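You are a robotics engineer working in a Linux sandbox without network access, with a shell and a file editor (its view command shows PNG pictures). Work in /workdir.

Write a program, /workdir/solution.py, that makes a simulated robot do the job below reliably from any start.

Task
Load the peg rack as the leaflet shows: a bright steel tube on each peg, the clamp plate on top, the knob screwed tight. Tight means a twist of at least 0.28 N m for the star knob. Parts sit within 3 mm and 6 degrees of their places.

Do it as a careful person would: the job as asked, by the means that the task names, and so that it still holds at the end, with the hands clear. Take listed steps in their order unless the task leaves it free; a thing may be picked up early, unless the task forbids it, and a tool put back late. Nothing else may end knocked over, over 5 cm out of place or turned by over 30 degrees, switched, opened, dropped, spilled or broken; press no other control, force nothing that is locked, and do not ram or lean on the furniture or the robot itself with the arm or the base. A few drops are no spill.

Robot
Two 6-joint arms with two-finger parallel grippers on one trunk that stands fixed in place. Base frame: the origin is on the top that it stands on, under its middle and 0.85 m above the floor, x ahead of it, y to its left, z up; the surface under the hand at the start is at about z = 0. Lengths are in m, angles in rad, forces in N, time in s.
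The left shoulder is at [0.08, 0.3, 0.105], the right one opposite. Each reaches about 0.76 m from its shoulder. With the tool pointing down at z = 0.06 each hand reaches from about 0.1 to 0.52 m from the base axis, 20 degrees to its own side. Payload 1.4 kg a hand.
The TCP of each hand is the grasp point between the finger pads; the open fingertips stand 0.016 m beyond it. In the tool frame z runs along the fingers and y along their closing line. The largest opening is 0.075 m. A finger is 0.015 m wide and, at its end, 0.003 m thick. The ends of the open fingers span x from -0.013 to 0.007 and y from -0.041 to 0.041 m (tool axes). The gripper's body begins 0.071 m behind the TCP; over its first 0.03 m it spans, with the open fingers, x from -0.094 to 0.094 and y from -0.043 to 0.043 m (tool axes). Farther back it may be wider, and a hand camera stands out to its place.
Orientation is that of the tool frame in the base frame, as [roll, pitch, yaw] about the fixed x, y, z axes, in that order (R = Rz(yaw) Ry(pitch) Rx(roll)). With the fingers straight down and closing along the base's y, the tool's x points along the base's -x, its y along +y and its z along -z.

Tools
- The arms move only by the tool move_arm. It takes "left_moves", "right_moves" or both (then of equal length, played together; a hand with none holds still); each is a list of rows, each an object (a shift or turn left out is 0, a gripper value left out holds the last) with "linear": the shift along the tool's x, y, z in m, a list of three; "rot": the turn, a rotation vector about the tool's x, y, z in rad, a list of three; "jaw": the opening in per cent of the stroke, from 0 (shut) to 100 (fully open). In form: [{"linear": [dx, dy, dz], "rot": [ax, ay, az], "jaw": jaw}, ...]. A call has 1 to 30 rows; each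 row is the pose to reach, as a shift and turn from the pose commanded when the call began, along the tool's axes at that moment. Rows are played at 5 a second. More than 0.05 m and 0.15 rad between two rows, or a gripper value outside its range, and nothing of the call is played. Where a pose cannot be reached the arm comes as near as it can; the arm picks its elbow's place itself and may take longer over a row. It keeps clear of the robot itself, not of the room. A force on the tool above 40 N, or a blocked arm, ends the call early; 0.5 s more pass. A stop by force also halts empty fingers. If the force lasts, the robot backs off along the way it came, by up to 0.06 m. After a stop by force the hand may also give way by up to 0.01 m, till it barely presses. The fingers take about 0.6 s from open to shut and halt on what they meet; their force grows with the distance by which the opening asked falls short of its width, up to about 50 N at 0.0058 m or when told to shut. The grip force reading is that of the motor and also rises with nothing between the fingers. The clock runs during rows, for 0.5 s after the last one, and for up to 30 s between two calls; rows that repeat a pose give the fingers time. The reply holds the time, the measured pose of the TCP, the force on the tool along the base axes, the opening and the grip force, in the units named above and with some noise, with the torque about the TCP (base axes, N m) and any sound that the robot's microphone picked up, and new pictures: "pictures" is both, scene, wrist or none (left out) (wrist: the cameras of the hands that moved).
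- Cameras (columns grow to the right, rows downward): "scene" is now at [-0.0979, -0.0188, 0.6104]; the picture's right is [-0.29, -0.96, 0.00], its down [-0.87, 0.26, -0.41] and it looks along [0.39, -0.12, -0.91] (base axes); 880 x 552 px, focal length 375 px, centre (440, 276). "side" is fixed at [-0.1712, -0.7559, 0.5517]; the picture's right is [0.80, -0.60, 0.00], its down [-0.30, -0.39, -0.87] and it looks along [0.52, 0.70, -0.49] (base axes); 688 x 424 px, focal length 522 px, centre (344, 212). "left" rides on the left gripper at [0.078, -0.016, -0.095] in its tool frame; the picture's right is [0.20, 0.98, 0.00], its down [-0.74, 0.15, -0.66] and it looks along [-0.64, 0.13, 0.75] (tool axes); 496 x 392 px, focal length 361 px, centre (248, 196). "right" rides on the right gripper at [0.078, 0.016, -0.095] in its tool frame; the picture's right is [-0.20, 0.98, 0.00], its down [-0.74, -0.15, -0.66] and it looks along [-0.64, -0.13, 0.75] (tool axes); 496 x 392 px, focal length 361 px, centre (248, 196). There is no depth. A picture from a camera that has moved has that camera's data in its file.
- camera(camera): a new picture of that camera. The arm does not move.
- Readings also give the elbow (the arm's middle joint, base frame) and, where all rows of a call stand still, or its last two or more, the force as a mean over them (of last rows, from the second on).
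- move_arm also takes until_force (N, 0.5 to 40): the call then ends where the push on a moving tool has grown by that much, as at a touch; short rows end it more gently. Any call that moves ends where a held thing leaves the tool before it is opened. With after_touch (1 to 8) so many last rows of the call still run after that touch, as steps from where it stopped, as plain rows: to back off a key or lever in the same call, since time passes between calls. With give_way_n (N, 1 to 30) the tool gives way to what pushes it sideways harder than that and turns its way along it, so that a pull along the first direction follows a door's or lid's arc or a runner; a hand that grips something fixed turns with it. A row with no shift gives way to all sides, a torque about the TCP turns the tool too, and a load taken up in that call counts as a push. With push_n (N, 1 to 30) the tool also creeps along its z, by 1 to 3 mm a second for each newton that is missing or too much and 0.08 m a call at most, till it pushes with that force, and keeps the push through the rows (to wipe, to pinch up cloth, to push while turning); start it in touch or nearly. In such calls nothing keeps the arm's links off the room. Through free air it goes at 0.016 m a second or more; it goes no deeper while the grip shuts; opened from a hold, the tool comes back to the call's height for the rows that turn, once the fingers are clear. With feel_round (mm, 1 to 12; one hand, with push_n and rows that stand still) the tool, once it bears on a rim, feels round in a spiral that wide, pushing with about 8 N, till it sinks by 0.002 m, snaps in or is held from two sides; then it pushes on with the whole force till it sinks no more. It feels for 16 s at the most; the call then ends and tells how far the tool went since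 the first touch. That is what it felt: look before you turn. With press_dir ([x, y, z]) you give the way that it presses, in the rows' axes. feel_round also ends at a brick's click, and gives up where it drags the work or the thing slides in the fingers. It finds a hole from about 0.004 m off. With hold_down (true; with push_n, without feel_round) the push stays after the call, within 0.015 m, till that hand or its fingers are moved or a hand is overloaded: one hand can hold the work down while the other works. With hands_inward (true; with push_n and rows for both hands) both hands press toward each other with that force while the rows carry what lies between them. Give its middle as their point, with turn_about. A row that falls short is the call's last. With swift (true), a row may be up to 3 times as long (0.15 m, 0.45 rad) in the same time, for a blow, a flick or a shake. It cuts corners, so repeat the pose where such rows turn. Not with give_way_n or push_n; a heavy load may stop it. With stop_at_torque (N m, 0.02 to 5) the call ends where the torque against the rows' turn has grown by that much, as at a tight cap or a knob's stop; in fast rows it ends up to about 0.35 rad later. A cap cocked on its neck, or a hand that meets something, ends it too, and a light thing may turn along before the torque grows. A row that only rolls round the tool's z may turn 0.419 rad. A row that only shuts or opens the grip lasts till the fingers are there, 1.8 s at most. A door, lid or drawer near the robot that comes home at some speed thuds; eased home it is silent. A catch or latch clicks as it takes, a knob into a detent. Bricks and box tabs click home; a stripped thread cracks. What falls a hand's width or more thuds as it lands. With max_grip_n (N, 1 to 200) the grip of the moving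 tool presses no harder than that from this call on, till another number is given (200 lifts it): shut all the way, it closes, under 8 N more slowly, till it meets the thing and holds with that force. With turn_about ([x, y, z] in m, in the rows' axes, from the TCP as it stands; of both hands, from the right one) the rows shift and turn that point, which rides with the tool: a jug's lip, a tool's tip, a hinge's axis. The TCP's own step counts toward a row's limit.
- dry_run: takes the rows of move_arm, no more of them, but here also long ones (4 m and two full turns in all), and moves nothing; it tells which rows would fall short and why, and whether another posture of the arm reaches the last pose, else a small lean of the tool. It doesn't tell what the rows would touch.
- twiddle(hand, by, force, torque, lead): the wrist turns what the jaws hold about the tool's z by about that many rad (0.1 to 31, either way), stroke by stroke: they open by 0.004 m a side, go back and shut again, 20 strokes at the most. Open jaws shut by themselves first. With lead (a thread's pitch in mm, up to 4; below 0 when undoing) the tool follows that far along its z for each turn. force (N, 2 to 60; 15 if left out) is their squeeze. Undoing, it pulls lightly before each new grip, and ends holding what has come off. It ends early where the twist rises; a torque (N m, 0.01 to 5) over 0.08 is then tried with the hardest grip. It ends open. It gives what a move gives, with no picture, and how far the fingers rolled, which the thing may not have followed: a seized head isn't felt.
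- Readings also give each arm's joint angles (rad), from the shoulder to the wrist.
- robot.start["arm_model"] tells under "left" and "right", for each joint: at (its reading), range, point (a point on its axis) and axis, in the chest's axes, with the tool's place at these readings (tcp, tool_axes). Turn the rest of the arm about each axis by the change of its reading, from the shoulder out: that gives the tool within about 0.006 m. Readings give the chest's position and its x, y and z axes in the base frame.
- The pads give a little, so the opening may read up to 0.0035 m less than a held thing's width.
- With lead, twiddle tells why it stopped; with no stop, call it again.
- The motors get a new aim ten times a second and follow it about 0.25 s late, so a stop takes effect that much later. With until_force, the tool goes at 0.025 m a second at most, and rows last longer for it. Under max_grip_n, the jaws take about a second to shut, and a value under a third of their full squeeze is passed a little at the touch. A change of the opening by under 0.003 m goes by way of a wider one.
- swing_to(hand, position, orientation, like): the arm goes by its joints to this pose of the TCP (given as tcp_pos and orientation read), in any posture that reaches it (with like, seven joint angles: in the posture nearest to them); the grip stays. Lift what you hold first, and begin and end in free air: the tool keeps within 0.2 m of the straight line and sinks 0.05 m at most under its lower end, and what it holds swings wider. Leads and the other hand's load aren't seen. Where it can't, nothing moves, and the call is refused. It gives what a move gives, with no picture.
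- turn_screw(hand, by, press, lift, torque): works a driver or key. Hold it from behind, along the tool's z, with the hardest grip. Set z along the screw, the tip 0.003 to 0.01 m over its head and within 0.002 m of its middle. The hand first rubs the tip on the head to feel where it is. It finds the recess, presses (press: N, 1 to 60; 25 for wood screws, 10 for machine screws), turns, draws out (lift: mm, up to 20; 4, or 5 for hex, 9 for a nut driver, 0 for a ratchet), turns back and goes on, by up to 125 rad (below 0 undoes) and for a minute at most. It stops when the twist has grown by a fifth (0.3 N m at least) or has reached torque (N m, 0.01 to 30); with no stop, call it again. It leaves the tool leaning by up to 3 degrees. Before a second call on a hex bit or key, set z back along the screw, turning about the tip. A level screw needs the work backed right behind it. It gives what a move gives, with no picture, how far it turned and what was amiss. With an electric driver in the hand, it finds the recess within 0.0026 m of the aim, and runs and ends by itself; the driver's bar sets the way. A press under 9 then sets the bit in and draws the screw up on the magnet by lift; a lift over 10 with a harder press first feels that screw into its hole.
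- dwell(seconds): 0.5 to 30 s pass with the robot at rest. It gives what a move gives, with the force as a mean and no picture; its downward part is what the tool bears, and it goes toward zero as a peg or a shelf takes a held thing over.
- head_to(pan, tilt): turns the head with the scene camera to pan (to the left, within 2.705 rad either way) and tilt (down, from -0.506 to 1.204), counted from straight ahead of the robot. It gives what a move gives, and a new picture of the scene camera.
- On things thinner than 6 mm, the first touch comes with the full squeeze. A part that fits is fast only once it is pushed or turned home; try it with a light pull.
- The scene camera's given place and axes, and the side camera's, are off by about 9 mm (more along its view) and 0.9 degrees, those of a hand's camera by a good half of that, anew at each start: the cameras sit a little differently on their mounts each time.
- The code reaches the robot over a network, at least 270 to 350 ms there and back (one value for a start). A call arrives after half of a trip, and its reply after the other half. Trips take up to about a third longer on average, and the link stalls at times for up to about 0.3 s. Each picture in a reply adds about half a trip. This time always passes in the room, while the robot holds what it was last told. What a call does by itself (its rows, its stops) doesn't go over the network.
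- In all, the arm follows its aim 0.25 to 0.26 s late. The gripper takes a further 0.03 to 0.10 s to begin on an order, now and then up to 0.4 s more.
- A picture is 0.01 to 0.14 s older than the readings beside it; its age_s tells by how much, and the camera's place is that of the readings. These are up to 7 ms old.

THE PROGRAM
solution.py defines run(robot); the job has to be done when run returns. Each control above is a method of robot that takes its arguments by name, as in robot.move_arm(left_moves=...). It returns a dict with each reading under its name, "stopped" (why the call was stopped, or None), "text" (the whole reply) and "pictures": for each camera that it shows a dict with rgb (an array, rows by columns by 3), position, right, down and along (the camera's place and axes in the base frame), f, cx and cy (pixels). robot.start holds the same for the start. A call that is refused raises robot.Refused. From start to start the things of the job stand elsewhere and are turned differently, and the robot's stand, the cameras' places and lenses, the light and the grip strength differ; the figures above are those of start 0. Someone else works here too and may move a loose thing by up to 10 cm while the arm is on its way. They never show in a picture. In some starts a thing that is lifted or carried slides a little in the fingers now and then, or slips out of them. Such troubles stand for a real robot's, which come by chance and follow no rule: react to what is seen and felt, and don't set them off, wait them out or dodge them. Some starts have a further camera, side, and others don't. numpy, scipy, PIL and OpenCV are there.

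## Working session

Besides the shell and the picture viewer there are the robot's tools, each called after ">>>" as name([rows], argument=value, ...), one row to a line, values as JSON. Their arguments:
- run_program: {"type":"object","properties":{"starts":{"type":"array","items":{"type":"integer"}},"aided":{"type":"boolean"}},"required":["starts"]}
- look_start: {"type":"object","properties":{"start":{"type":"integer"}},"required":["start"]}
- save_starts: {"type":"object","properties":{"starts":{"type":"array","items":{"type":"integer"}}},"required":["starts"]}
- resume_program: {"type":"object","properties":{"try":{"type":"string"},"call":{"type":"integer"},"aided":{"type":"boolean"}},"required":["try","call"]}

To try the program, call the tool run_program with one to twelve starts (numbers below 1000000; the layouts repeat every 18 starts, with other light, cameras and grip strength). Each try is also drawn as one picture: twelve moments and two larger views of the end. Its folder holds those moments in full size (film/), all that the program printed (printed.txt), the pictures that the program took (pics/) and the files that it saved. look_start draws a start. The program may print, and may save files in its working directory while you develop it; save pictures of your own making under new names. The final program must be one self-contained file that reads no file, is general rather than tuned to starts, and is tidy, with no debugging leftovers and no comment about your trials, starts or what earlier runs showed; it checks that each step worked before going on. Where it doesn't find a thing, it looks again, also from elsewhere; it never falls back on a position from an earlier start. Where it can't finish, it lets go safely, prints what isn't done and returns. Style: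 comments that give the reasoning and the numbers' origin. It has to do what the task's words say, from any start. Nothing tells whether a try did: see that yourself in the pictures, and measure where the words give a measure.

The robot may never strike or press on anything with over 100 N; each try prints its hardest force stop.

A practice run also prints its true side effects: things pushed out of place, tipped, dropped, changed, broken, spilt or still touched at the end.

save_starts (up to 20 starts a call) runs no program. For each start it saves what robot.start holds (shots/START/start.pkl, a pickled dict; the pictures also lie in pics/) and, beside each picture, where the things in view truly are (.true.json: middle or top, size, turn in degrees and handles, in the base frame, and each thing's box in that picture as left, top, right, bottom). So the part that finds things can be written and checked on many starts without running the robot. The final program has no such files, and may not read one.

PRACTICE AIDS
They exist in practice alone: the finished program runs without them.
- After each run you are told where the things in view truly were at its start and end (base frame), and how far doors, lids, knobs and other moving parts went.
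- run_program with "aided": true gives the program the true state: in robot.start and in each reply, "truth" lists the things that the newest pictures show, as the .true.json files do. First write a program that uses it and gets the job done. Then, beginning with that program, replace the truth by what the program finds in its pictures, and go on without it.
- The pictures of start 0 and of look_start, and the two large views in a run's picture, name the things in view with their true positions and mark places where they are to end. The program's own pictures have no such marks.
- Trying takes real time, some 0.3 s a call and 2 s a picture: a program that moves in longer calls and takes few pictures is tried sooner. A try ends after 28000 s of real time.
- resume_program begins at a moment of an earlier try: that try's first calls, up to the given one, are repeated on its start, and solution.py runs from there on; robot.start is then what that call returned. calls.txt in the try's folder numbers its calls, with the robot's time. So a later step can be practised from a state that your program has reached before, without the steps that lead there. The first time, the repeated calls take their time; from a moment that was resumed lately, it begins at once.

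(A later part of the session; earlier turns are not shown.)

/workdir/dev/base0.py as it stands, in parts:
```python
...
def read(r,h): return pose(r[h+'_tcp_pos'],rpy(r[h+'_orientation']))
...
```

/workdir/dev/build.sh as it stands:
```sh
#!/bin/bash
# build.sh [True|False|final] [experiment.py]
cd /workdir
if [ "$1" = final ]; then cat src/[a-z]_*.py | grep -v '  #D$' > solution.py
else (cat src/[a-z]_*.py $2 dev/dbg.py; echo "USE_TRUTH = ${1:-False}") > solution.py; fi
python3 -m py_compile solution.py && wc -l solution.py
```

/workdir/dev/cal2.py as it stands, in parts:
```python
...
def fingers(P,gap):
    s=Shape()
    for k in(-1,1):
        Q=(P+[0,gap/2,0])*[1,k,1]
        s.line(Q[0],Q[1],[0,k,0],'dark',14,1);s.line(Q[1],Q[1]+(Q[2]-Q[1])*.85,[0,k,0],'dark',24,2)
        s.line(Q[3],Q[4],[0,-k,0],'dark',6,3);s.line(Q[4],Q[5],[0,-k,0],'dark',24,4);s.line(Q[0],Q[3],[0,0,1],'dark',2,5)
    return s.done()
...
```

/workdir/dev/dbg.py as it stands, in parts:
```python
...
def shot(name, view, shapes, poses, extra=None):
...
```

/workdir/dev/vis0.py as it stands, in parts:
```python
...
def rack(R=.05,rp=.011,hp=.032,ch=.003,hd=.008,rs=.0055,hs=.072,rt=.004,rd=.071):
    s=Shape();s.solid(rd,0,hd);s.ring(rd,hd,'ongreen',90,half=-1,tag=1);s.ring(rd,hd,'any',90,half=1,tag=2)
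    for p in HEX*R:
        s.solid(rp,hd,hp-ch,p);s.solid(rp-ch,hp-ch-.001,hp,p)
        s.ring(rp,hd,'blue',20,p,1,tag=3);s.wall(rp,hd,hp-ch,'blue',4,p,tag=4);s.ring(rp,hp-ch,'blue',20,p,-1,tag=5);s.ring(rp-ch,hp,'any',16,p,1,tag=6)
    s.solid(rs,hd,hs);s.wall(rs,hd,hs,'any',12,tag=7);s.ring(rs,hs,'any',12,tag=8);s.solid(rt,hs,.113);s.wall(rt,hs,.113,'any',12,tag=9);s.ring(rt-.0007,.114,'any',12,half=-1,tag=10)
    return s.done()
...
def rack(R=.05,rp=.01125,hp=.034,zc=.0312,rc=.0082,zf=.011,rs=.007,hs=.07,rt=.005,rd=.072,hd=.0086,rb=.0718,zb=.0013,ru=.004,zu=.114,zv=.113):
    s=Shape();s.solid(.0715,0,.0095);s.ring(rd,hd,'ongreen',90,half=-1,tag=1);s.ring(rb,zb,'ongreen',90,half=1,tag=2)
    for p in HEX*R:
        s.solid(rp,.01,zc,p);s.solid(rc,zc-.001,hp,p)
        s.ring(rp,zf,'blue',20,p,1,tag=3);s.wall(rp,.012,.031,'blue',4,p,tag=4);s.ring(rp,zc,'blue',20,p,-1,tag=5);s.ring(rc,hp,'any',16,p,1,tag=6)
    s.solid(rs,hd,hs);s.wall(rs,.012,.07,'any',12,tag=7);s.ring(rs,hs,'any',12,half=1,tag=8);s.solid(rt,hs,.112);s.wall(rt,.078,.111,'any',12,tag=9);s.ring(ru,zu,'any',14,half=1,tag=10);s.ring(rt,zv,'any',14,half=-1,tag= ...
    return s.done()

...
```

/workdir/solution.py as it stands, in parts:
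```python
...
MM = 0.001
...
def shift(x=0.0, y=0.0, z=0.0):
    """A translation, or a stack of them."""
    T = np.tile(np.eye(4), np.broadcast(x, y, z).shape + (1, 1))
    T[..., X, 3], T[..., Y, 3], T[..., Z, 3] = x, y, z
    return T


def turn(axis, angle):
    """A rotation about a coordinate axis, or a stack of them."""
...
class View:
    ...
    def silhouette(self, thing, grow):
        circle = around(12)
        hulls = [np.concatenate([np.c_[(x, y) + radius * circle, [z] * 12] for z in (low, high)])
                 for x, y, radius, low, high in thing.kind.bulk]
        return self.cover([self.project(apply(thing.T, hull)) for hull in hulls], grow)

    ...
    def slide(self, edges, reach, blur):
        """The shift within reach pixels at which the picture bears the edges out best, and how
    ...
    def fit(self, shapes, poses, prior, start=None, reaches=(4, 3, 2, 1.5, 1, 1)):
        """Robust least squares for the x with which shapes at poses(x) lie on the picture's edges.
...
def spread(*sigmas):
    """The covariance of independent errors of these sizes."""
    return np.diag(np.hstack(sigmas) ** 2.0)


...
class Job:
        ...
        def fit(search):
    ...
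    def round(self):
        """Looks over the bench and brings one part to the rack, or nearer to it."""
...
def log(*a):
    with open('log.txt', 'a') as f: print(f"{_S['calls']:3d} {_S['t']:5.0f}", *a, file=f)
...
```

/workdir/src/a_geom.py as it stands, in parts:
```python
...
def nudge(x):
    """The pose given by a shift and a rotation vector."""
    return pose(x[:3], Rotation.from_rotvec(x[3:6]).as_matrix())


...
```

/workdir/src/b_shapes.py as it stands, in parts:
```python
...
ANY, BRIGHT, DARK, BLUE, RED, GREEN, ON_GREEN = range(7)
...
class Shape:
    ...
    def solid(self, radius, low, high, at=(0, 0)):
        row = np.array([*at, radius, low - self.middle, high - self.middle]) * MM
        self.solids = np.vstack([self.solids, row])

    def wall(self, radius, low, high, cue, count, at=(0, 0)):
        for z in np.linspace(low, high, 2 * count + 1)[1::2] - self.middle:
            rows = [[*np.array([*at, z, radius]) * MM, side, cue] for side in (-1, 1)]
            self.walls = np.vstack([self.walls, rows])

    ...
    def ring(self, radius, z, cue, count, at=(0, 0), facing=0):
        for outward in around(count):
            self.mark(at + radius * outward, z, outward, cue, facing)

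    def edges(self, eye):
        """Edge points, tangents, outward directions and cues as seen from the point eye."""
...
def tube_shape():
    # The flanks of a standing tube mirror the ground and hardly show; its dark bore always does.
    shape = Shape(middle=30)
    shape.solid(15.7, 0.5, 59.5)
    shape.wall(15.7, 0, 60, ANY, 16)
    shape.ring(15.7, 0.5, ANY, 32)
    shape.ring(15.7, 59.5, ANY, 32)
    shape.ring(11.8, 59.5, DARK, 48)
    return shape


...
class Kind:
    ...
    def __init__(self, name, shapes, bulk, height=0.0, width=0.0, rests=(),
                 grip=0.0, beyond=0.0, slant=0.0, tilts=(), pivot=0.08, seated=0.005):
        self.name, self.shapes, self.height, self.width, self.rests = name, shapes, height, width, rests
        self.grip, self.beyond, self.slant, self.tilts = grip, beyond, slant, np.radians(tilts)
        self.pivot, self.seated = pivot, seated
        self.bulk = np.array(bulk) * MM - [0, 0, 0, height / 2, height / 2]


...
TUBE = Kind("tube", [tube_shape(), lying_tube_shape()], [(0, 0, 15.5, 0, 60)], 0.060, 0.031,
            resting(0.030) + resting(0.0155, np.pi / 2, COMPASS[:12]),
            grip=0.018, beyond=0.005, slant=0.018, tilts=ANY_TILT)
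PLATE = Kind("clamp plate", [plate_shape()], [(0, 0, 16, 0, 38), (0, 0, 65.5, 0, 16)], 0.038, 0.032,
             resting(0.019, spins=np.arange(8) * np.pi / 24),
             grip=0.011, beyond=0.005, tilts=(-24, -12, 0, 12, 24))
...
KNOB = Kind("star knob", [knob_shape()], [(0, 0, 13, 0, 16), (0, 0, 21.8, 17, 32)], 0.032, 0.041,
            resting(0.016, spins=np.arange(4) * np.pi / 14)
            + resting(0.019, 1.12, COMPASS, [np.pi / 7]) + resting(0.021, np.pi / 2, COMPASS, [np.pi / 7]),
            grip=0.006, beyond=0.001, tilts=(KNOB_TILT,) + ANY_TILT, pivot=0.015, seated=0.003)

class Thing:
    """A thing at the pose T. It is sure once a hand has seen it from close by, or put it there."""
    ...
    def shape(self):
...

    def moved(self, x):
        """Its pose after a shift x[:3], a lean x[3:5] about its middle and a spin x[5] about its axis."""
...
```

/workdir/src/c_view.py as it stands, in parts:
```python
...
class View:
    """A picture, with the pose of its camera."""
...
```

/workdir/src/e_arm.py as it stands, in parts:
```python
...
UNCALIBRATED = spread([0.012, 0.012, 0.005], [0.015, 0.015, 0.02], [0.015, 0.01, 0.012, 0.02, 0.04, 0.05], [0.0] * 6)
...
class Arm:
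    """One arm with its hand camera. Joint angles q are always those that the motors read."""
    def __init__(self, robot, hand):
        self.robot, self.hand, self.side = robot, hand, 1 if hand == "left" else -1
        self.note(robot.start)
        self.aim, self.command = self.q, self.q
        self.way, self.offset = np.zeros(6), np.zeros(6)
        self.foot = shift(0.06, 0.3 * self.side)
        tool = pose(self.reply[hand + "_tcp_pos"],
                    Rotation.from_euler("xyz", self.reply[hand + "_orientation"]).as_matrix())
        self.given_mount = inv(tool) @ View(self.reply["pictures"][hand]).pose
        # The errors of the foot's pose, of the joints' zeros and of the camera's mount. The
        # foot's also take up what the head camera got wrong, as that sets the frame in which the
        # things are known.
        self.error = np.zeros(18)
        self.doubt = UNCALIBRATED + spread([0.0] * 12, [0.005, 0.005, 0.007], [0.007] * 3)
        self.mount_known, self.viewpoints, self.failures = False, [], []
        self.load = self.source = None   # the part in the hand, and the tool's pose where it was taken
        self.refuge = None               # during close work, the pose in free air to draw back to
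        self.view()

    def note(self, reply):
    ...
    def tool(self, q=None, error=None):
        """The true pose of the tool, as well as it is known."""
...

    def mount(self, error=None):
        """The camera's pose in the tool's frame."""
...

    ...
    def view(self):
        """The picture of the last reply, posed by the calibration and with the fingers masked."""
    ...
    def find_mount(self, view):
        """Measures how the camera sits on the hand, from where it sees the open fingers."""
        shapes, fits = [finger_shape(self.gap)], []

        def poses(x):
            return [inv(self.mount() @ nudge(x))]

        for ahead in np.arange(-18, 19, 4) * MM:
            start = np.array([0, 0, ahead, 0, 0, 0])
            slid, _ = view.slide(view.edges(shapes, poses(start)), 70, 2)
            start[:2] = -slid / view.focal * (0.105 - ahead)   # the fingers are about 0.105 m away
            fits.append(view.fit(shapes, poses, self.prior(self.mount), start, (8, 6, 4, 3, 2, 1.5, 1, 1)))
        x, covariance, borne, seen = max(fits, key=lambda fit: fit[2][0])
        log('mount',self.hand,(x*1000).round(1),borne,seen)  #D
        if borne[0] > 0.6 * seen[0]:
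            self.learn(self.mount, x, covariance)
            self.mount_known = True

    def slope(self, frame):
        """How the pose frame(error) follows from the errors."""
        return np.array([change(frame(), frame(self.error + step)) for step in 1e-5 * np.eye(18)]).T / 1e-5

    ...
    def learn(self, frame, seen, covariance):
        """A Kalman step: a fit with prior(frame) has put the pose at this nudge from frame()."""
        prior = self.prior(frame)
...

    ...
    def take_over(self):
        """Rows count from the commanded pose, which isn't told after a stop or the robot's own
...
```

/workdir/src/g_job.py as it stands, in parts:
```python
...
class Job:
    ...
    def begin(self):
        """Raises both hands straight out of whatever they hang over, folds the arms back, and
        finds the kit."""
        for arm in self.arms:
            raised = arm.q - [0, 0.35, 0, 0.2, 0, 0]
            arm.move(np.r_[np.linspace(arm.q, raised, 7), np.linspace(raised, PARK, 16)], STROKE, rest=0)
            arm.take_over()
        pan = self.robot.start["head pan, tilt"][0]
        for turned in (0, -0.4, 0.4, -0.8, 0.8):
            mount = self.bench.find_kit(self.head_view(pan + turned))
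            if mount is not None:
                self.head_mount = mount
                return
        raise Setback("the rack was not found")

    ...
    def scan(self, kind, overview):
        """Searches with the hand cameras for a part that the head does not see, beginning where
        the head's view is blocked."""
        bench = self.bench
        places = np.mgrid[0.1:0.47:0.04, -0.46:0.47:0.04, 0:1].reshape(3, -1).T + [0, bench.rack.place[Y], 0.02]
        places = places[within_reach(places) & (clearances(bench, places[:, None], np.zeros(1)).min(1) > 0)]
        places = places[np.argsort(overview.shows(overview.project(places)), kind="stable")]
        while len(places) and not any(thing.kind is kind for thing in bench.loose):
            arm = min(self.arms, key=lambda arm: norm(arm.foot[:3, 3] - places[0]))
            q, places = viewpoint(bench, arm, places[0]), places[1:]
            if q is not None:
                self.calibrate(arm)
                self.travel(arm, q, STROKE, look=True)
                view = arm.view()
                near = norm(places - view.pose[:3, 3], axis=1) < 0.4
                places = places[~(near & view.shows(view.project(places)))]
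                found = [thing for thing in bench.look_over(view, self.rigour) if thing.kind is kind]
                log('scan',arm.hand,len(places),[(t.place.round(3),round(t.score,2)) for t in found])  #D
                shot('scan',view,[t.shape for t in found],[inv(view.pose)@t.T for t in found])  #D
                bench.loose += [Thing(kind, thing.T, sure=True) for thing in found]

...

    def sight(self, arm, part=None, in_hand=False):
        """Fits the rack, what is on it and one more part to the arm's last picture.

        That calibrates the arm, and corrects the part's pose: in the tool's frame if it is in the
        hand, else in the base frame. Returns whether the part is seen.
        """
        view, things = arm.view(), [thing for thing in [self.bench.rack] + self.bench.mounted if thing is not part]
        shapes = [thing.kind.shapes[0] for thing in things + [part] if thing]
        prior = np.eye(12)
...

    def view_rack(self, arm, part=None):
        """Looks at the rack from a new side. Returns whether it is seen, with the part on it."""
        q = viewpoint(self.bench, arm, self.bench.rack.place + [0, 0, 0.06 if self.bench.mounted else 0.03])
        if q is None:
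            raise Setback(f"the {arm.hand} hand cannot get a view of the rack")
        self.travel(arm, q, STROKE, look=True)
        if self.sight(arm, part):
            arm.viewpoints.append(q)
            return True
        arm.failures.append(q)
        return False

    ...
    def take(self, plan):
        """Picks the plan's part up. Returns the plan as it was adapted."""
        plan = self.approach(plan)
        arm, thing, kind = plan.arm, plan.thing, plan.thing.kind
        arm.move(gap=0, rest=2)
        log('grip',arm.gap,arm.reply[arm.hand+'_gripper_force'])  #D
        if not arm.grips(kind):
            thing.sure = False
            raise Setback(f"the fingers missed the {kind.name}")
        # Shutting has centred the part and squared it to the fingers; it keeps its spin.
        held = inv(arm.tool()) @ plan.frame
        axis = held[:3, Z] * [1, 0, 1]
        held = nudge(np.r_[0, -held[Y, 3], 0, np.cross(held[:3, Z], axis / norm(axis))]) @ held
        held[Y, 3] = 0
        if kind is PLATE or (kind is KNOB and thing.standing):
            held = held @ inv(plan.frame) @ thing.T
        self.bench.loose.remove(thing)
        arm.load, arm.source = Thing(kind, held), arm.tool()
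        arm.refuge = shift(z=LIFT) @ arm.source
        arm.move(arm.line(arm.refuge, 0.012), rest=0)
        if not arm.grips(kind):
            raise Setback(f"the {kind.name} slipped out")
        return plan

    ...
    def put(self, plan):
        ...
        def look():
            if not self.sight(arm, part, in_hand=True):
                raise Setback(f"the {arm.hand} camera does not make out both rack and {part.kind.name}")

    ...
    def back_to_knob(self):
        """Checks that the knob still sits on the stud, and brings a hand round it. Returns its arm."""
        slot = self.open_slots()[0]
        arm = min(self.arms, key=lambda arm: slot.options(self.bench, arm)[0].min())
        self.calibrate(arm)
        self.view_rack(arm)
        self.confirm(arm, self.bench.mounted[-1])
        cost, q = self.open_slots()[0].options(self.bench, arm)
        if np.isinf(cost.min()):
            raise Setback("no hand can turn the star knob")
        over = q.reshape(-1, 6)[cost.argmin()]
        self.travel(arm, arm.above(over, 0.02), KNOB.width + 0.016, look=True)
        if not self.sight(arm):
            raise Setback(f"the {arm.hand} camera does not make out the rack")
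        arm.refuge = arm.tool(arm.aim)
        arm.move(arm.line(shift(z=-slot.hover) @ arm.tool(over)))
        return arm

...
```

View /workdir/v/m.png

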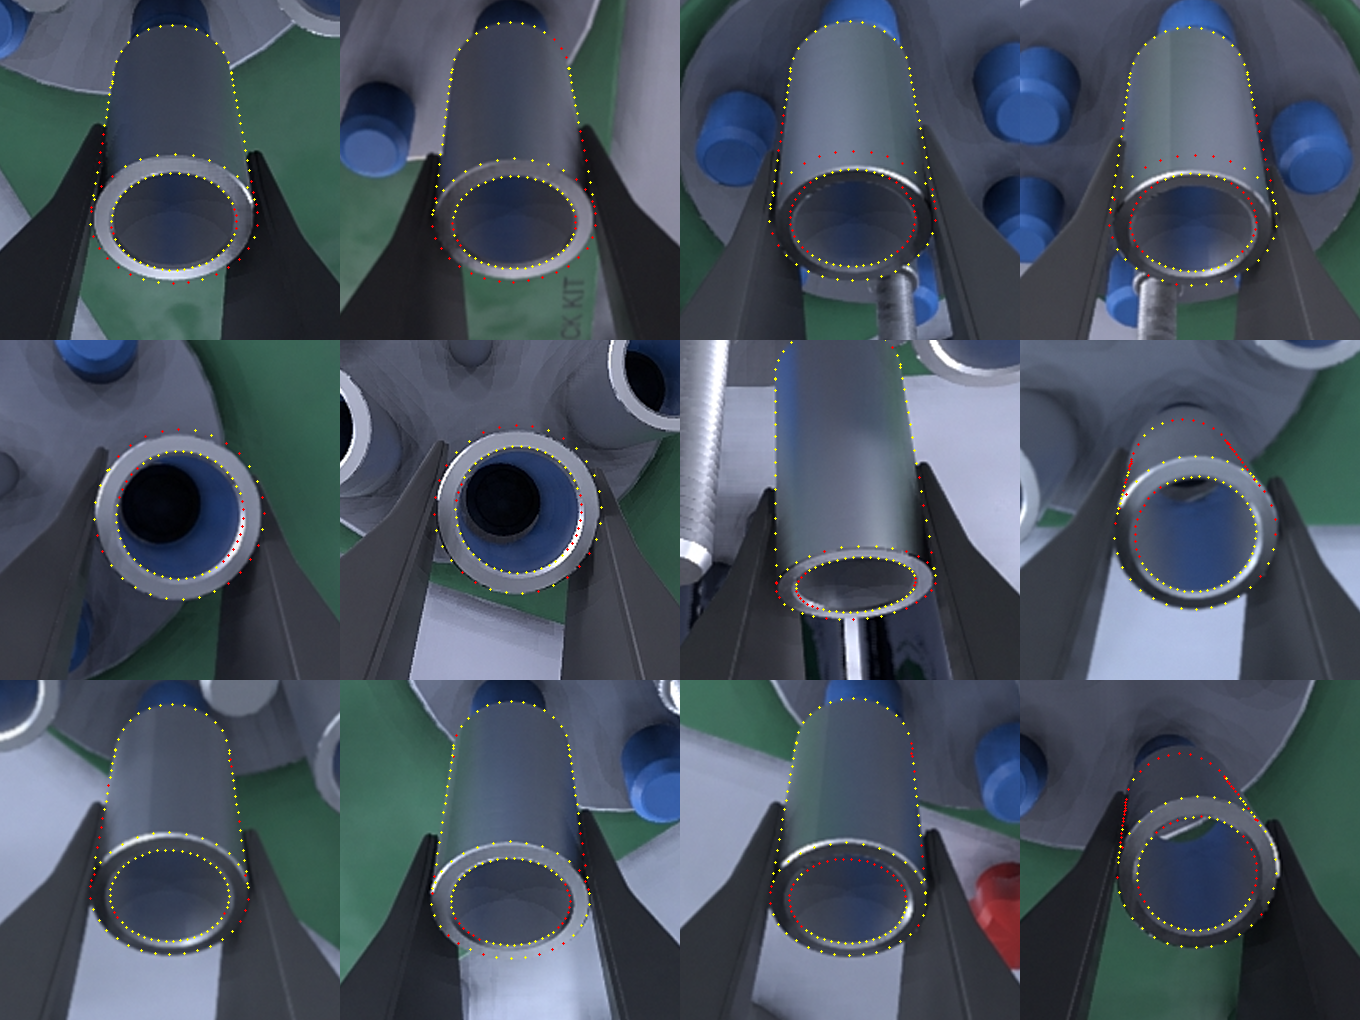

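```bash
cd /workdir; python3 - <<'E'
def sub(f,a,b):
    s=open(f).read(); assert s.count(a)==1,(f,a,s.count(a)); open(f,'w').write(s.replace(a,b))
f='src/e_arm.py'
sub(f,'''    def slope(self, frame):''','''    def measure_load(self, view):
        """Measures how the load sits in the fingers. Returns whether it is seen.

        Mostly it sits as it was gripped, or has slid a little along its axis. Anything else is
        believed only if it fits clearly better. Its size in the picture is blurred by chamfers
        and gleams, which is allowed for by a shift along the line of sight that is then dropped.
        """
        part, shapes, back = self.grasp, self.load.kind.shapes[:1], inv(self.mount())
        if part.kind is not PLATE:   # the camera looks in between the fingers, so they hide nothing of it
            view.free |= view.silhouette(Thing(part.kind, self.tool() @ self.load.T), 6)
        ray, axis = part.place - self.mount()[:3, 3], part.T[:3, Z]

        def poses(x):
            return [back @ shift(*x[6] * ray) @ part.moved(x)]

        def likeliest(guesses):
            return max(guesses, key=lambda x: view.slide(view.edges(shapes, poses(x)), 2, 2)[1] - 3 * norm(x[:3]))

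        usual = spread(0.0012, 0.0007, 0.0012, 0.01, 0.015, 0.2, 0.03)
        usual[:3, :3] += np.outer(axis, axis) * 0.004 ** 2
        slides = np.arange(-12, 13, 3) * MM
        start = likeliest(np.r_[slide * axis, 0, 0, spin, 0] for slide, spin in product(slides, part.kind.spins))
        x, _, borne, seen = view.fit(shapes, poses, usual, start)
        if borne[0] < 0.6 * seen[0]:
            start = likeliest(np.array([u, 0, w, 0, pivot, x[5], 0])
                              for u, w, pivot in product(slides, slides, np.arange(-4, 5) * 0.12))
            other = view.fit(shapes, poses, usual + spread(0.008, 0, 0.008, 0, 0.2, 0, 0), start)
            log('slid?',(other[0]*1000).round(1),other[2:],borne,seen)  #D
            if other[2][0] > borne[0] + 0.2 * seen[0]:
                x, _, borne, seen = other
        log('load',(x*1000).round(1),borne,seen)  #D
        self.load.T = part.moved(x)
        return borne[0] > 0.35 * max(seen[0], 20)

    def slope(self, frame):''')
f='src/b_shapes.py'
sub(f,"tilts=(), pivot=0.08, seated=0.005):","tilts=(), spins=(0,), seated=0.005):")
sub(f,"self.pivot, self.seated = pivot, seated","self.spins, self.seated = spins, seated")
sub(f,"pivot=0.015, seated=0.003)","spins=np.arange(-7, 7) * np.pi / 49, seated=0.003)")
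E
dev/build.sh False; cat > dev/t18.py <<'E'
import sys,pickle,glob,numpy as np,cv2
sys.path.insert(0,'/workdir')
import solution as S
from solution import *
L=[]
S.log=lambda *a:L.append(a)
np.set_printoptions(precision=1,suppress=True)
RK=[(.275,-.03),(.275,-.13),(.225,-.13),(.275,-.03),(.275,-.08),(.275,-.03),(.275,.17),(.225,.02),(.275,-.03),(.275,-.43),(.275,-.43),(.275,-.03),(.275,-.13),(.275,-.13),(.225,.07),(.275,-.08),(.275,-.03),(.275,-.03)]
kind={'t':TUBE,'p':PLATE,'k':KNOB}[sys.argv[1]]
if len(sys.argv)>2: exec(sys.argv[2])
import os
cache=f'/tmp/held_{sys.argv[1]}.pkl'
if not os.path.exists(cache):
  rows=[]
  for d in sorted(glob.glob('/workdir/runs/02[0-9]*')):
    rk=np.r_[RK[int(d.split('start')[1])%18],.012]; first=None
    try: SS=pickle.load(open(f'{d}/shots.pkl','rb'))
    except Exception: continue
    for k,s in enumerate(SS):
        if s['name']=='again': first=None
        if s['name']=='sight' and len(s['extra'])>6 and s['extra'][4]==kind.name and s['extra'][6] and s['truth']:
            if k+1<len(SS) and SS[k+1]['call']==s['call']: continue
            if first is None: first=s['extra'][5]; n=0
            P=s['poses']; rack=s['extra'][3][0][1]
            if '024_start19' in d and s['extra'][0][1,3]>0: continue
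            yaw=np.arctan2(rack[1,0],rack[0,0]); camT=shift(*rk)@turn(Z,np.round(yaw/(np.pi/2))*np.pi/2)@inv(P[0]); est=camT@P[-1]
            ts=[t for t in s['truth'] if t['name'].endswith(kind.name)]
            if not ts: continue
            t=min(ts,key=lambda t:norm(t['centre']-est[:3,3]))
            rows.append(dict(d=d[14:],call=s['call'],n=n,pic=s['pic'],mount=s['extra'][0],gap=s['extra'][1],first=first,camT=camT,old=est,t=t));n+=1
  pickle.dump(rows,open(cache,'wb'))
rows=pickle.load(open(cache,'rb')); E=[]
for r in rows:
    if r['n']>2 and r['t']['tilt']%178<5: continue
    a=Arm.__new__(Arm); a.mount=lambda e=None:r['mount']; a.tool=lambda *x,**k:r['camT']@inv(r['mount']); a.gap=r['gap']; a.hand='h'; a.mount_known=True; a.reply={'pictures':{'h':r['pic']}}
    a.load=Thing(kind,r['first']); a.grasp=Thing(kind,r['first']); L.clear()
    ok=a.measure_load(a.view()); tool=a.tool(); est=tool@a.load.T
    x=np.cross(tool[:3,1],[0,0,-1]);x/=norm(x);R=np.c_[x,tool[:3,1],[0,0,1]]
    e=[(T[:3,3]-r['t']['centre'])@R*1000 for T in (est,tool@r['first'],r['old'])]
    te=np.degrees(np.arccos(min(1,est[2,2]))); tt=min(r['t']['tilt'],180-r['t']['tilt'])
    E.append(np.r_[e[0],te-tt,e[1],e[2],L[-1][2]/L[-1][3]])
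    if not ok or norm(e[0][:2])>2 or abs(e[0][2])>3 or abs(te-tt)>2.5: print(r['d'],r['call'],r['n'],ok,'grip %.0f'%np.degrees(np.arctan2(r['first'][0,2],-r['first'][2,2])),e[0],'pick',e[1],'tilt %.0f/%d'%(te,tt),*L[-1][1:],len(L))
E=np.array(E); print(len(E),'new, pick, old\nmean',E.mean(0),'\nsd  ',E.std(0),np.percentile(E[:,-1]*100,[0,5,25,50]))
E
export OMP_NUM_THREADS=1 OPENBLAS_NUM_THREADS=1; (python3 dev/t18.py t > /tmp/o1 2>&1) & python3 dev/t18.py p; python3 dev/t18.py k; wait; cat /tmp/o1 | sed 's/  */ /g'
```

```text
1908 solution.py
16 new, pick, old
mean [-0.   0.2 -0.8 -0.3  0.   0.1 -0.8 -0.1  0.2 -0.9  0.8] 
sd   [0.7 0.3 0.7 0.5 0.8 0.4 0.7 0.6 0.3 0.7 0. ] [72.2 72.3 73.2 77.2]
020_start6 187 0 True grip 0 [3.3 0.3 3.3] pick [4.3 0.5 0.8] tilt 6/7 [-1.1 -0.3 -2.4 -0.5  0.5 31.3 34.9] [53.] [82] 1
020_start6 188 1 True grip 0 [3.2 0.2 4.2] pick [4.3 0.5 1.7] tilt 0/0 [-1.1 -0.3 -2.6  0.6  1.1 -0.2 31.2] [54.] [85] 1
020_start6 192 2 True grip 0 [3.2 0.3 4.2] pick [4.3 0.6 1.7] tilt 0/0 [-1.1 -0.3 -2.5  0.4  3.1 16.7 31.8] [47.] [83] 2
023_start5 161 1 True grip -0 [ 2.  -0.1  3.4] pick [ 2.9 -0.2  1.5] tilt 0/0 [-0.9  0.1 -1.9  0.  -2.3 31.2 30.5] [52.] [91] 2
17 new, pick, old
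mean [ 1.  -0.3  1.8 -0.2  1.6 -0.4  0.8 -1.  -0.6 -1.5  0.6] 
sd   [1.2 0.5 1.5 0.5 1.5 0.5 0.6 1.3 0.8 1.4 0.1] [56.6 57.  62.2 64.8]
020_start3 45 1 True grip 0 [ 1.9 -0.2 3.1] pick [2.4 0.2 1.7] tilt 1/1 [-0.6 -0.4 -1.3 6.3 1.3 0. 13.9] [114.] [128] 1
020_start6 57 0 True grip -0 [2.4 0.2 3. ] pick [3.1 0.5 1.6] tilt 1/1 [-0.6 -0.3 -1.4 -0.1 1.6 -0. 13.3] [112.] [128] 1
020_start6 59 1 True grip -0 [ 2.2 -0.9 2.5] pick [ 2.8 -0.6 1.1] tilt 1/1 [-0.6 -0.3 -1.4 -1.1 4.6 0. 12.3] [106.] [128] 1
020_start6 105 2 True grip 35 [3.5 0.5 0.3] pick [2.2 0.6 1.1] tilt 5/1 [ 0.4 -0.1 1.4 -0.2 -6.7 -0. -4.4] [82.] [89] 1
023_start0 115 1 True grip -0 [2.2 0. 1.9] pick [ 2.3 -0.1 1.7] tilt 0/0 [-0.1 0.1 -0.1 2.6 0.2 -0. 2.7] [104.] [129] 1
024_start18 20 0 True grip 0 [2.1 0.6 2.4] pick [2.3 0.4 1.7] tilt 1/1 [-0.3 0.2 -0.7 0.4 -3. -0. 3.3] [112.] [128] 1
024_start20 109 4 True grip 18 [2.6 0.3 2.4] pick [2.5 0.5 2.5] tilt 12/9 [ 0. -0.2 0.2 4.2 -7.3 -0. -5.5] [83.] [125] 1
024_start20 111 5 True grip 18 [ 2.3 -0.1 2.2] pick [2.1 0. 2.4] tilt 14/11 [ 0.1 -0.2 0.3 3.4 -3.3 -0. -6.3] [83.] [126] 1
024_start20 115 6 True grip 18 [ 2.4 -0.5 2.5] pick [ 2.2 -0.3 2.8] tilt 16/13 [-0. -0.2 0.3 4.1 -7.1 -0. -5.4] [71.] [125] 2
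024_start20 117 7 True grip 18 [1.9 0. 2. ] pick [1.7 0.3 2.3] tilt 15/12 [-0. -0.3 0.3 5.2 -7.4 -0. -5.3] [78.] [125] 1
024_start20 123 8 True grip 18 [3.7 0. 2.6] pick [3. 0.1 3. ] tilt 14/8 [ 0.4 -0.1 0.7 1.5 -10.8 -0. -12.5] [71.] [125] 2
024_start20 125 9 True grip 18 [4.1 0.1 1.9] pick [3.4 0.2 2.3] tilt 14/8 [ 0.4 -0.1 0.8 1.3 -9. -0. -11.8] [73.] [125] 2
024_start20 130 10 True grip 18 [4.3 0.2 1.7] pick [3.5 0.3 2.1] tilt 16/10 [ 0.4 -0.1 0.8 0.8 -10.5 -0. -11.9] [71.] [125] 2
024_start20 131 11 True grip 18 [3.9 0.1 1.9] pick [3.1 0.2 2.3] tilt 16/9 [ 0.4 -0.1 0.8 0.4 -10.3 -0. -12.1] [72.] [125] 2
024_start20 137 12 True grip 18 [ 3.7 -0.2 1.9] pick [ 3. -0.1 2.3] tilt 14/8 [ 0.4 -0.1 0.7 -0.3 -10.7 -0. -12.2] [67.] [125] 2
024_start20 139 13 True grip 18 [ 4.2 -0.2 1.5] pick [ 3.4 -0.2 1.9] tilt 14/8 [ 0.4 -0.1 0.8 0.6 -9.6 -0. -11.5] [72.] [125] 2
024_start20 142 14 True grip 18 [ 5. -0.5 1.4] pick [ 3.9 -0.5 2.2] tilt 15/6 [ 0.5 -0. 1.3 -0.4 -13. -0. -12.3] [70.] [125] 2
024_start20 143 15 True grip 18 [ 4.4 -0.6 1.9] pick [ 3.4 -0.5 2.7] tilt 15/6 [ 0.4 -0.1 1.2 1.6 -14.1 -0. -12.1] [74.] [125] 2
024_start21 243 0 True grip -18 [ 2.3 -0.5 1.6] pick [ 2.6 -0.2 1.1] tilt 1/2 [-0.4 -0.3 -0.4 2.5 -9.7 -0. 6.6] [102.] [129] 1
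024_start21 245 1 True grip -18 [2.4 0.2 1.7] pick [2.6 0.5 1.2] tilt 1/2 [-0.4 -0.3 -0.4 4.6 -9.3 -0. 6.6] [94.] [129] 1
024_start25 109 1 True grip 0 [ 2.2 -1.2 0.6] pick [ 2.1 -1.1 2.5] tilt 2/1 [ 0. -0.1 1.9 -3.1 -23.2 -0. 5.5] [80.] [128] 1
024_start28 38 0 True grip 0 [-2.3 -0.2 -2.7] pick [-3. -0.3 -2. ] tilt 1/1 [ 0.6 0. 0.7 -8.3 11.3 -0. -27.3] [114.] [128] 1
024_start34 47 0 True grip 0 [ 2. -1. 2.5] pick [ 2.5 -0.6 1.4] tilt 2/1 [-0.6 -0.4 -1.1 -0.4 -3.5 -0. 4.8] [88.] [128] 1
256 new, pick, old
mean [ 0.7 -0. 0.7 0.3 0.6 -0. 0.9 0.5 -0. 1.4 0.8] 
sd [1. 0.4 1. 1.4 1.1 0.4 1.1 2.3 0.5 2.1 0.1] [53.6 65.6 75.8 81.3]
```

```bash
cd /workdir; sed -i 's/usual = spread(0.0012, 0.0007, 0.0012, 0.01, 0.015, 0.2, 0.03)/usual = spread(PX, 0.0007, 0.0012, 0.01, PP, 0.2, PS)/' src/e_arm.py; dev/build.sh False; export OMP_NUM_THREADS=1 OPENBLAS_NUM_THREADS=1; t(){ echo "$1 $2: $(python3 dev/t18.py $1 "S.PX,S.PP,S.PS=$2" | grep -v start20 | sed 's/  */ /g' | awk '/mean|sd/{printf "%s | ", $0; next}{n++}END{print n-1}')"; }; (t t .002,.015,.005; t t .002,.015,.015; t k .002,.015,.005) & t t .002,.005,.01; t k .003,.015,.008;  t k .002,.015,.015; t p .002,.015,.008; wait
```

```text
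1908 solution.py
t .002,.015,.005: mean [ 1. -0. 1.2 0.3 0.6 -0. 0.9 0.5 -0. 1.4 0.8]  | sd [0.8 0.4 0.8 1.4 1.1 0.4 1.1 2.3 0.5 2.1 0.1] [52.8 64.4 75.5 82. ] | 4
t .002,.005,.01: mean [ 0.9 -0. 1. 0.4 0.6 -0. 0.9 0.5 -0. 1.4 0.8]  | sd [0.9 0.4 0.8 1.5 1.1 0.4 1.1 2.3 0.5 2.1 0.1] [48.8 64.2 74.7 81.6] | 4
k .003,.015,.008: mean [-0.1 -0.3 0.4 -0.2 1.6 -0.4 0.8 -1. -0.6 -1.5 0.6]  | sd [0.6 0.6 0.7 0.5 1.5 0.5 0.6 1.3 0.8 1.4 0.1] [54.9 56.8 60.2 63.9] | 0
k .002,.015,.015: mean [ 0.3 -0.3 0.9 -0.2 1.6 -0.4 0.8 -1. -0.6 -1.5 0.6]  | sd [0.7 0.6 0.9 0.5 1.5 0.5 0.6 1.3 0.8 1.4 0.1] [53.8 55.6 59.3 63.3] | 0
p .002,.015,.008: mean [-0. 0.2 -0.9 -0.3 0. 0.1 -0.8 -0.1 0.2 -0.9 0.8]  | sd [0.5 0.3 0.7 0.5 0.8 0.4 0.7 0.6 0.3 0.7 0. ] [72.2 72.3 73. 77.5] | 0
t .002,.015,.015: mean [ 0.9 -0. 1. 0.3 0.6 -0. 0.9 0.5 -0. 1.4 0.8]  | sd [0.8 0.4 0.8 1.4 1.1 0.4 1.1 2.3 0.5 2.1 0.1] [53.6 64.2 75.7 81.8] | 3
k .002,.015,.005: mean [ 0. -0.3 0.5 -0.2 1.6 -0.4 0.8 -1. -0.6 -1.5 0.6]  | sd [0.6 0.6 0.7 0.5 1.5 0.5 0.6 1.3 0.8 1.4 0.1] [53.8 54.7 58.6 62.7] | 0
```

```bash
cd /workdir; python3 - <<'E'
f='src/e_arm.py'; s=open(f).read()
a=s.index('    def measure_load'); b=s.index('    def slope(')
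s=s[:a]+'''    def measure_load(self, view):
        """Measures how the load sits in the fingers. Returns whether it is seen.

        Mostly it sits as it was gripped, or has slid a little along its axis. Steel on steel shows
        faint edges, so anything else is believed only if it fits clearly better.
        """
        part, shapes, back = self.grasp, self.load.kind.shapes[:1], inv(self.mount())
        if part.kind is not PLATE:   # the camera looks in between the fingers, so they hide nothing of it
            view.free |= view.silhouette(Thing(part.kind, self.tool() @ self.load.T), 6)

        def poses(x):
            return [back @ part.moved(x)]

        def fit(prior, guesses):
            start = max(guesses, key=lambda x: view.slide(view.edges(shapes, poses(x)), 2, 2)[1] - 3 * norm(x[:3]))
            x, _, borne, seen = view.fit(shapes, poses, prior, start)
            log('load',(x*1000).round(1),borne,seen)  #D
            return x, borne[0] / max(seen[0], 20)

        slides, axis = np.arange(-12, 13, 3) * MM, part.T[:3, Z]
        usual = spread(0.002, 0.0007, 0.001, 0.01, 0.015, 0.2)
        usual[:3, :3] += np.outer(axis, axis) * 0.004 ** 2
        x, share = fit(usual, [np.r_[slide * axis, 0, 0, spin] for slide, spin in product(slides, part.kind.spins)])
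        if share < 0.6:
            guesses = [np.array([u, 0, w, 0, pivot, x[5]]) for u, w, pivot in product(slides, slides, np.arange(-4, 5) * 0.12)]
            other = fit(usual + spread(0.008, 0, 0.008, 0, 0.2, 0), guesses)
            x, share = other if other[1] > share + 0.15 else (x, share)
        self.load.T = part.moved(x)
        return share > 0.35

'''+s[b:]
open(f,'w').write(s)
E
dev/build.sh False; export OMP_NUM_THREADS=1 OPENBLAS_NUM_THREADS=1; t(){ echo "$1: $(python3 dev/t18.py t "
sh=Shape(middle=30);R,r,zo=$1
sh.solid(R,.5,59.5);sh.wall(R,0,60,ANY,16);sh.ring(R,zo,ANY,32);sh.ring(R,60-zo,ANY,32);sh.ring(r,59.5,DARK,48);TUBE.shapes[0]=sh" | grep -v start20 | sed 's/  */ /g' | awk '/mean|sd/{printf "%s | ", $0; next}{n++}END{print n-1}')"; }; (t 15.7,11.8,.5; t 15.9,11.8,.5; t 16,12,.8) & t 15.7,12.1,.5; t 15.9,12.1,.5; t 15.85,11.9,.2; wait
```

```text
1904 solution.py
15.7,11.8,.5: mean [ 0.8 -0. 1.2 -0.2 0.6 -0. 0.9 0.5 -0. 1.4 0.8]  | sd [0.8 0.4 0.7 1.4 1.1 0.4 1.1 2.3 0.5 2.1 0.1] [57. 68.5 76.4 82. ] | 5
15.7,12.1,.5: mean [ 0.7 -0. 0.7 -0.1 0.6 -0. 0.9 0.5 -0. 1.4 0.8]  | sd [0.9 0.4 1.2 1.4 1.1 0.4 1.1 2.3 0.5 2.1 0.1] [47.2 60.9 71.9 76.5] | 12
15.9,11.8,.5: mean [ 0.5 -0. 0.5 0.2 0.6 -0. 0.9 0.5 -0. 1.4 0.8]  | sd [0.8 0.4 0.7 1.3 1.1 0.4 1.1 2.3 0.5 2.1 0.1] [60. 65.4 76.5 81.9] | 1
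16,12,.8: mean [ 0.1 0. -0.2 -0.1 0.6 -0. 0.9 0.5 -0. 1.4 0.8]  | sd [0.8 0.4 0.9 1.4 1.1 0.4 1.1 2.3 0.5 2.1 0.1] [60.9 66. 73.4 79.2] | 1
15.9,12.1,.5: mean [ 0.2 0. -0. -0.2 0.6 -0. 0.9 0.5 -0. 1.4 0.8]  | sd [0.8 0.4 1. 1.4 1.1 0.4 1.1 2.3 0.5 2.1 0.1] [55.1 62.6 74. 78.9] | 2
15.85,11.9,.2: mean [ 0.2 0. 0.2 -0.1 0.6 -0. 0.9 0.5 -0. 1.4 0.8]  | sd [0.8 0.4 0.7 1.4 1.1 0.4 1.1 2.3 0.5 2.1 0.1] [56.2 70.1 78. 82.8] | 4
```

```bash
cd /workdir; python3 - <<'E'
def sub(f,a,b):
    s=open(f).read(); assert s.count(a)==1,(f,a,s.count(a)); open(f,'w').write(s.replace(a,b))
f='src/b_shapes.py'
sub(f,'''    shape.solid(15.7, 0.5, 59.5)
    shape.wall(15.7, 0, 60, ANY, 16)
    shape.ring(15.7, 0.5, ANY, 32)
    shape.ring(15.7, 59.5, ANY, 32)
    shape.ring(11.8, 59.5, DARK, 48)''','''    shape.solid(15.9, 0.3, 59.7)
    shape.wall(15.9, 0, 60, ANY, 16)
    shape.ring(15.9, 0.3, ANY, 32)
    shape.ring(15.9, 59.7, ANY, 32)
    shape.ring(11.9, 59.6, DARK, 48)''')
f='src/g_job.py'; s=open(f).read()
a=s.index('    def sight('); b=s.index('    def view_rack(')
s=s[:a]+'''    def sight(self, arm, part=None):
        """Fits the rack and what is on it to the arm's last picture, which calibrates the arm.

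        It also measures the load in the hand, or how high the given mounted part sits. Returns
        whether all that is seen.
        """
        view, things = arm.view(), [thing for thing in [self.bench.rack] + self.bench.mounted if thing is not part]
        if arm.load and not arm.measure_load(view):
            shot('load',view,arm.load.kind.shapes[:1],[inv(arm.mount())@arm.load.T])  #D
            return False
        shapes = [thing.kind.shapes[0] for thing in things + [part or arm.load] if thing]
        prior = spread([1] * 6, 0.0005, 0.0005, 0.004, 0.01, 0.01, 0.3)

        def poses(x):
            back = inv(view.pose @ nudge(x))
            extra = [back @ part.moved(x[6:])] if part else [inv(arm.mount()) @ arm.load.T] if arm.load else []
            return [back @ thing.T for thing in things] + extra

        def fit(search):
            start = np.zeros(12)
            if search:
                slid, _ = view.slide(view.edges(shapes[:len(things)], poses(start)), 75, 3)
                start[3:5] = slid[1] / view.focal, -slid[0] / view.focal
            if part:
                guesses = [np.r_[start[:8], z, 0, 0, spin] for z, spin in product(np.arange(-4, 13, 2) * MM, part.kind.spins)]
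                start = max(guesses, key=lambda x: view.slide(view.edges(shapes[-1:], poses(x)[-1:]), 2, 2)[1] - 3 * abs(x[8]))
            prior[:6, :6] = arm.prior(arm.camera)
            x, covariance, borne, seen = view.fit(shapes, poses, prior, start, (8, 6, 4, 3, 2, 1.5, 1, 1))
            log('sight',arm.hand,'x',(x[:12 if part else 6]*1000).round(1),'n',borne.astype(int),(borne/np.maximum(seen,1)).round(2))  #D
            P=part or arm.load; shot('sight',view,shapes,poses(x),(arm.mount(),arm.gap,arm.q,things,P and P.kind.name,P and (P.T if part else arm.grasp.T),not part))  #D
            rack_share = borne[:len(things)].sum() / max(seen[:len(things)].sum(), 60)
            return x, covariance, rack_share, borne[-1] / max(seen[-1], 10)

        x, covariance, rack_share, part_share = fit(search=len(arm.viewpoints) < 3)
        if rack_share < 0.55:   # the rack may have been pushed
            arm.doubt = arm.doubt + UNCALIBRATED / 4
            x, covariance, rack_share, part_share = fit(search=True)
        if rack_share < 0.5:
            return False
        arm.learn(arm.camera, x[:6], covariance[:6, :6])
        if part and part_share > 0.45:
            part.T = part.moved(x[6:])
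        return not part or part_share > 0.45

'''+s[b:]
open(f,'w').write(s)
sub(f,"if not self.sight(arm, part, in_hand=True):","if not self.sight(arm):")
sub(f,"arm.load, arm.source = Thing(kind, held), arm.tool()","arm.load, arm.grasp, arm.source = Thing(kind, held), Thing(kind, held), arm.tool()")
f='src/e_arm.py'
sub(f,"        self.load = self.source = None   # the part in the hand, and the tool's pose where it was taken\n        self.refuge = None               # during close work, the pose in free air to draw back to\n        self.view()\n",
"""        self.load = self.grasp = None   # the part in the hand, in the tool's frame: now and as gripped
        self.source = None              # the tool's pose where it was taken
        self.refuge = None              # during close work, the pose in free air to draw back to
""")
sub(f,"self.mount_known, self.viewpoints, self.failures = False, [], []","self.mount_known, self.viewpoints, self.failures = False, [], []")
sub(f,'''        """Measures how the camera sits on the hand, from where it sees the open fingers."""''','''        """Measures how the camera sits on the hand, from where it sees the open fingers. Dark things
        behind them mislead, so nearly all of their outline has to be borne out."""''')
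sub(f,"if borne[0] > 0.6 * seen[0]:\n            self.learn(self.mount","if borne[0] > 0.8 * seen[0]:\n            self.learn(self.mount")
f='src/g_job.py'
sub(f,"""STROKE, rest=0)
            arm.take_over()
""","""STROKE, look=True)
            arm.find_mount(View(arm.reply["pictures"][arm.hand]))   # against the plain ceiling
            arm.take_over()
""")
E
cat > dev/C <<'E'
#!/bin/bash
# context before each setback: C rundir [lines] [cols]
cd /workdir; grep -v -E "route| at |mount|^[0-9 ]+ (rack|seated|survey|load)" runs/$1/log.txt | sed 's/  */ /g; s/ 0\. 0\. 0\. 0\. 0\. 0\. \]/]/; s/array//g; s/\[ /[/g' | cut -c1-${3:-190} | awk -v k=${2:-3} '/PLAN/{p=$0;n=0;next} /SETBACK/{if(p)print p; p=""; for(i=(n>k?n-k:0);i<n;i++)print "  " b[i]; print "  " $0; n=0; next}{b[n++]=$0}'
E
chmod +x dev/C; dev/C 024_start20 3; grep survey runs/024_start20/log.txt | sed 's/  */ /g; s/array//g; s/[][()]//g' | cut -c1-330 | sed -n '1p;5,20p'
```

```text
 48 228 PLAN tube right [0.27 0.023 0.042] [-0. -0. 1.] -> True [0.276 -0.104 0.052] [0. 0. 1.] (0.3, 0.25, 0.0, 0) [0.89 0.38 1.4 1.35 -0.01 1.72] [0.61 0.12 1.75 1.27 -0.01 1.09]
   50 260 again True []
   50 260 SETBACK the tube is not where it was seen
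 74 408 PLAN tube left [0.333 0.162 0.03 ] [-0. 0. 1.] -> True [0.276 -0.104 0.052] [0. 0. 1.] (0.4, 0.26, 0.06, -18) [-0.58 0.02 1.87 1.12 -0.3 -1.26] [-1.13 0.7 0.89 1.37 -0.28 -1.11]
   79 424 grip 0.0313 56.7
   81 431 sight left x [0.1 -0.7 -0.1 1.5 0.8 -0.2 0.3 0. -1.2 -2.9 -17.6 0. ] n [18 4 0 0 74] [0.67 0.8 0. 0. 0.8 ]
   81 431 sight left x [0.5 -0.2 -1. 1.8 2.2 -5.7 0.3 0. -1.2 -2.9 -17.6 0. ] n [24 5 0 0 74] [0.86 1. 0. 0. 0.8 ]
   81 431 SETBACK the left camera does not make out both rack and tube
 87 458 PLAN tube left [0.33 0.159 0.03 ] [-0. 0. 1.] -> True [0.189 -0.154 0.052] [0. 0. 1.] (0.52, 0.27, 0.17, 18) [-0.89 -0.07 2.07 1.06 -0.31 1.74] [-1.52 0.66 1.06 1.31 -0.31 1.81]
  143 657 sight left x [0.1 -0.3 -0.2 -0.2 0.2 -0.2 -0.3 0. -0. 0. -9.4 0. ] n [53 64 73 73 47] [0.78 0.79 0.71 0.6 0.82]
  145 663 over [-0.2 0.6 -0.9]
  146 665 down 0.012 0.0247 [-0.8 0.4 -3.3] [-3.2, -3.6, 6.8]
  147 667 SETBACK the tube does not go on
155 700 PLAN tube right [0.283 0.145 0.041] [0. -0. 1.] -> True [0.276 -0.104 0.052] [0. 0. 1.] (0.53, 0.29, 0.16, -18) [1.1 0.75 0.82 1.26 -0.11 -0.32] [0.74 -0.07 1.93 0.97 -0.11 -0.34]
  156 737 again True [(0.3, ([-9.1, 31.7, -12.9]), ([0.65, 0.76, -0. ]))]
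  156 737 SETBACK the tube is not where it was seen
179 848 PLAN tube right [0.524 -0.05 0.017] [-1. 0.2 -0. ] -> False [0.232 0.011 0.042] [0. 0. 1.] (16.08, 14.0, 0.3, 50) [0.63 0.42 1.68 0.43 0.39 0.75] [1.53 0.52 1.64 1.3 0.8 -1.17]
  180 885 again True [(0.37, ([-13.5, 15.2, -1.9]), ([-0.91, 0.42, 0. ]))]
  180 885 SETBACK the tube is not where it was seen
200 975 PLAN tube left [0.232 0.091 0.028] [0.5 0.9 0. ] -> False [0.232 0.011 0.042] [0. 0. 1.] (3.13, 1.19, 0.17, -50) [-0.19 0.15 2.18 1.06 0.65 -1.15] [-0.81 -0.18 2.25 0.42 0.66 0.7 ]
  202 1018 replan (2.99, 1.05, 0.17, -50) [-1. 0. 13. 11. 5. -2.]
  204 1023 again True [(0.82, ([-1.3, -1.6, 0.1]), ([0.5 , 0.87, 0. ]))]
  204 1023 replan (3.2, 1.27, 0.17, -50) [1. -1. 1. -1. 3. -0.]
  206 1028 SETBACK the fingers are held up on their way round the tube
212 1048 PLAN tube left [0.231 0.095 0.029] [0.5 0.9 0. ] -> False [0.232 0.011 0.042] [0. 0. 1.] (4.89, 2.93, 0.19, -50) [-0.18 0.15 2.18 1.08 0.64 -1.13] [-0.78 -0.09 2.14 0.59 0.77 0.94]
  215 1094 replan (4.66, 2.7, 0.19, -50) [0. -19. 16. 4. 4. 7.]
  217 1099 again True [(0.83, ([-1.1, -1.3, 0.4]), ([0.51, 0.86, 0. ]))]
  217 1099 replan (4.7, 2.74, 0.19, -50) [2. 0. 0. -2. 7. 1.]
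  219 1104 SETBACK the fingers are held up on their way round the tube
225 1125 PLAN tube left [0.245 0.087 0.03 ] [0.5 0.9 0. ] -> False [0.232 0.011 0.042] [0. 0. 1.] (5.62, 3.64, 0.21, -50) [-0.23 0.32 1.98 1.23 0.6 -1.2 ] [-0.76 0.03 2.01 0.8 0.84 1.2 ]
  229 1172 replan (6.06, 4.07, 0.21, -50) [-1. -5. -3. -108. 9. -137.]
  231 1178 again True [(0.82, ([-0.4, -1.2, 0.1]), ([0.55, 0.84, -0. ]))]
  231 1178 replan (5.48, 3.5, 0.21, -50) [1. 1. 1. -2. -3. -1.]
  235 1187 SETBACK the fingers are held up on their way round the tube
 6 20 survey 'st',  0.24 , -0.414, 0.028, 0.96, 'cl',  0.269, -0.292, 0.032, 0.86, 'tu',  0.182, -0.016, 0.042, 0.92, 'tu', 0.135, 0.054, 0.03 , 0.87, 'tu', 0.258, 0.239, 0.03 , 0.8, 'tu', 0.27 , 0.023, 0.042, 0.78, 'tu', 0.333, 0.162, 0.03 , 0.73, 'tuL',  0.5 , -0.224, 0.016, 0.61
 69 352 survey 'st',  0.24 , -0.414, 0.028, 0.96, 'cl',  0.269, -0.292, 0.032, 0.85, 'tu', 0.258, 0.239, 0.03 , 0.79, 'tu', 0.333, 0.162, 0.03 , 0.74, 'tuL',  0.5 , -0.224, 0.016, 0.63
 87 458 survey 'st',  0.24 , -0.414, 0.028, 0.96, 'cl',  0.269, -0.292, 0.032, 0.85, 'tu', 0.258, 0.239, 0.03 , 0.79, 'tu', 0.33 , 0.159, 0.03 , 0.71, 'tuL',  0.5 , -0.224, 0.016, 0.63
155 700 survey 'st',  0.24 , -0.414, 0.028, 0.96, 'cl',  0.269, -0.292, 0.032, 0.86, 'tu', 0.258, 0.239, 0.03 , 0.79, 'tu', 0.283, 0.145, 0.041, 0.38, 'tuL',  0.5 , -0.224, 0.016, 0.62
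159 747 survey 'st',  0.24 , -0.414, 0.028, 0.96, 'cl',  0.269, -0.292, 0.032, 0.86, 'tu', 0.258, 0.239, 0.03 , 0.78, 'tuL',  0.5 , -0.224, 0.016, 0.62, 'tuL',  0.524, -0.05 , 0.017, 0.58
179 848 survey 'st',  0.24 , -0.414, 0.028, 0.96, 'cl',  0.27 , -0.292, 0.031, 0.86, 'tuL',  0.5 , -0.224, 0.016, 0.62, 'tuL',  0.524, -0.05 , 0.017, 0.59
184 898 survey 'st',  0.24 , -0.414, 0.028, 0.96, 'cl',  0.27 , -0.292, 0.031, 0.85, 'tuL',  0.5 , -0.224, 0.016, 0.63, 'tuL', 0.364, 0.02 , 0.015, 0.56
200 975 survey 'tuL!', 0.232, 0.091, 0.028, 1, 'st',  0.24 , -0.414, 0.028, 0.96, 'cl',  0.269, -0.292, 0.032, 0.86, 'tuL',  0.5 , -0.224, 0.016, 0.62, 'tuL',  0.317, -0.217, 0.016, 0.47
212 1048 survey 'tuL!', 0.231, 0.095, 0.029, 1, 'st',  0.24 , -0.414, 0.028, 0.96, 'cl',  0.27 , -0.292, 0.031, 0.85, 'tuL',  0.5 , -0.224, 0.016, 0.62, 'tuL',  0.318, -0.218, 0.015, 0.45
225 1125 survey 'tuL!', 0.245, 0.087, 0.03 , 1, 'st',  0.24 , -0.414, 0.028, 0.96, 'cl',  0.27 , -0.292, 0.031, 0.86, 'tuL',  0.5 , -0.224, 0.016, 0.62
```

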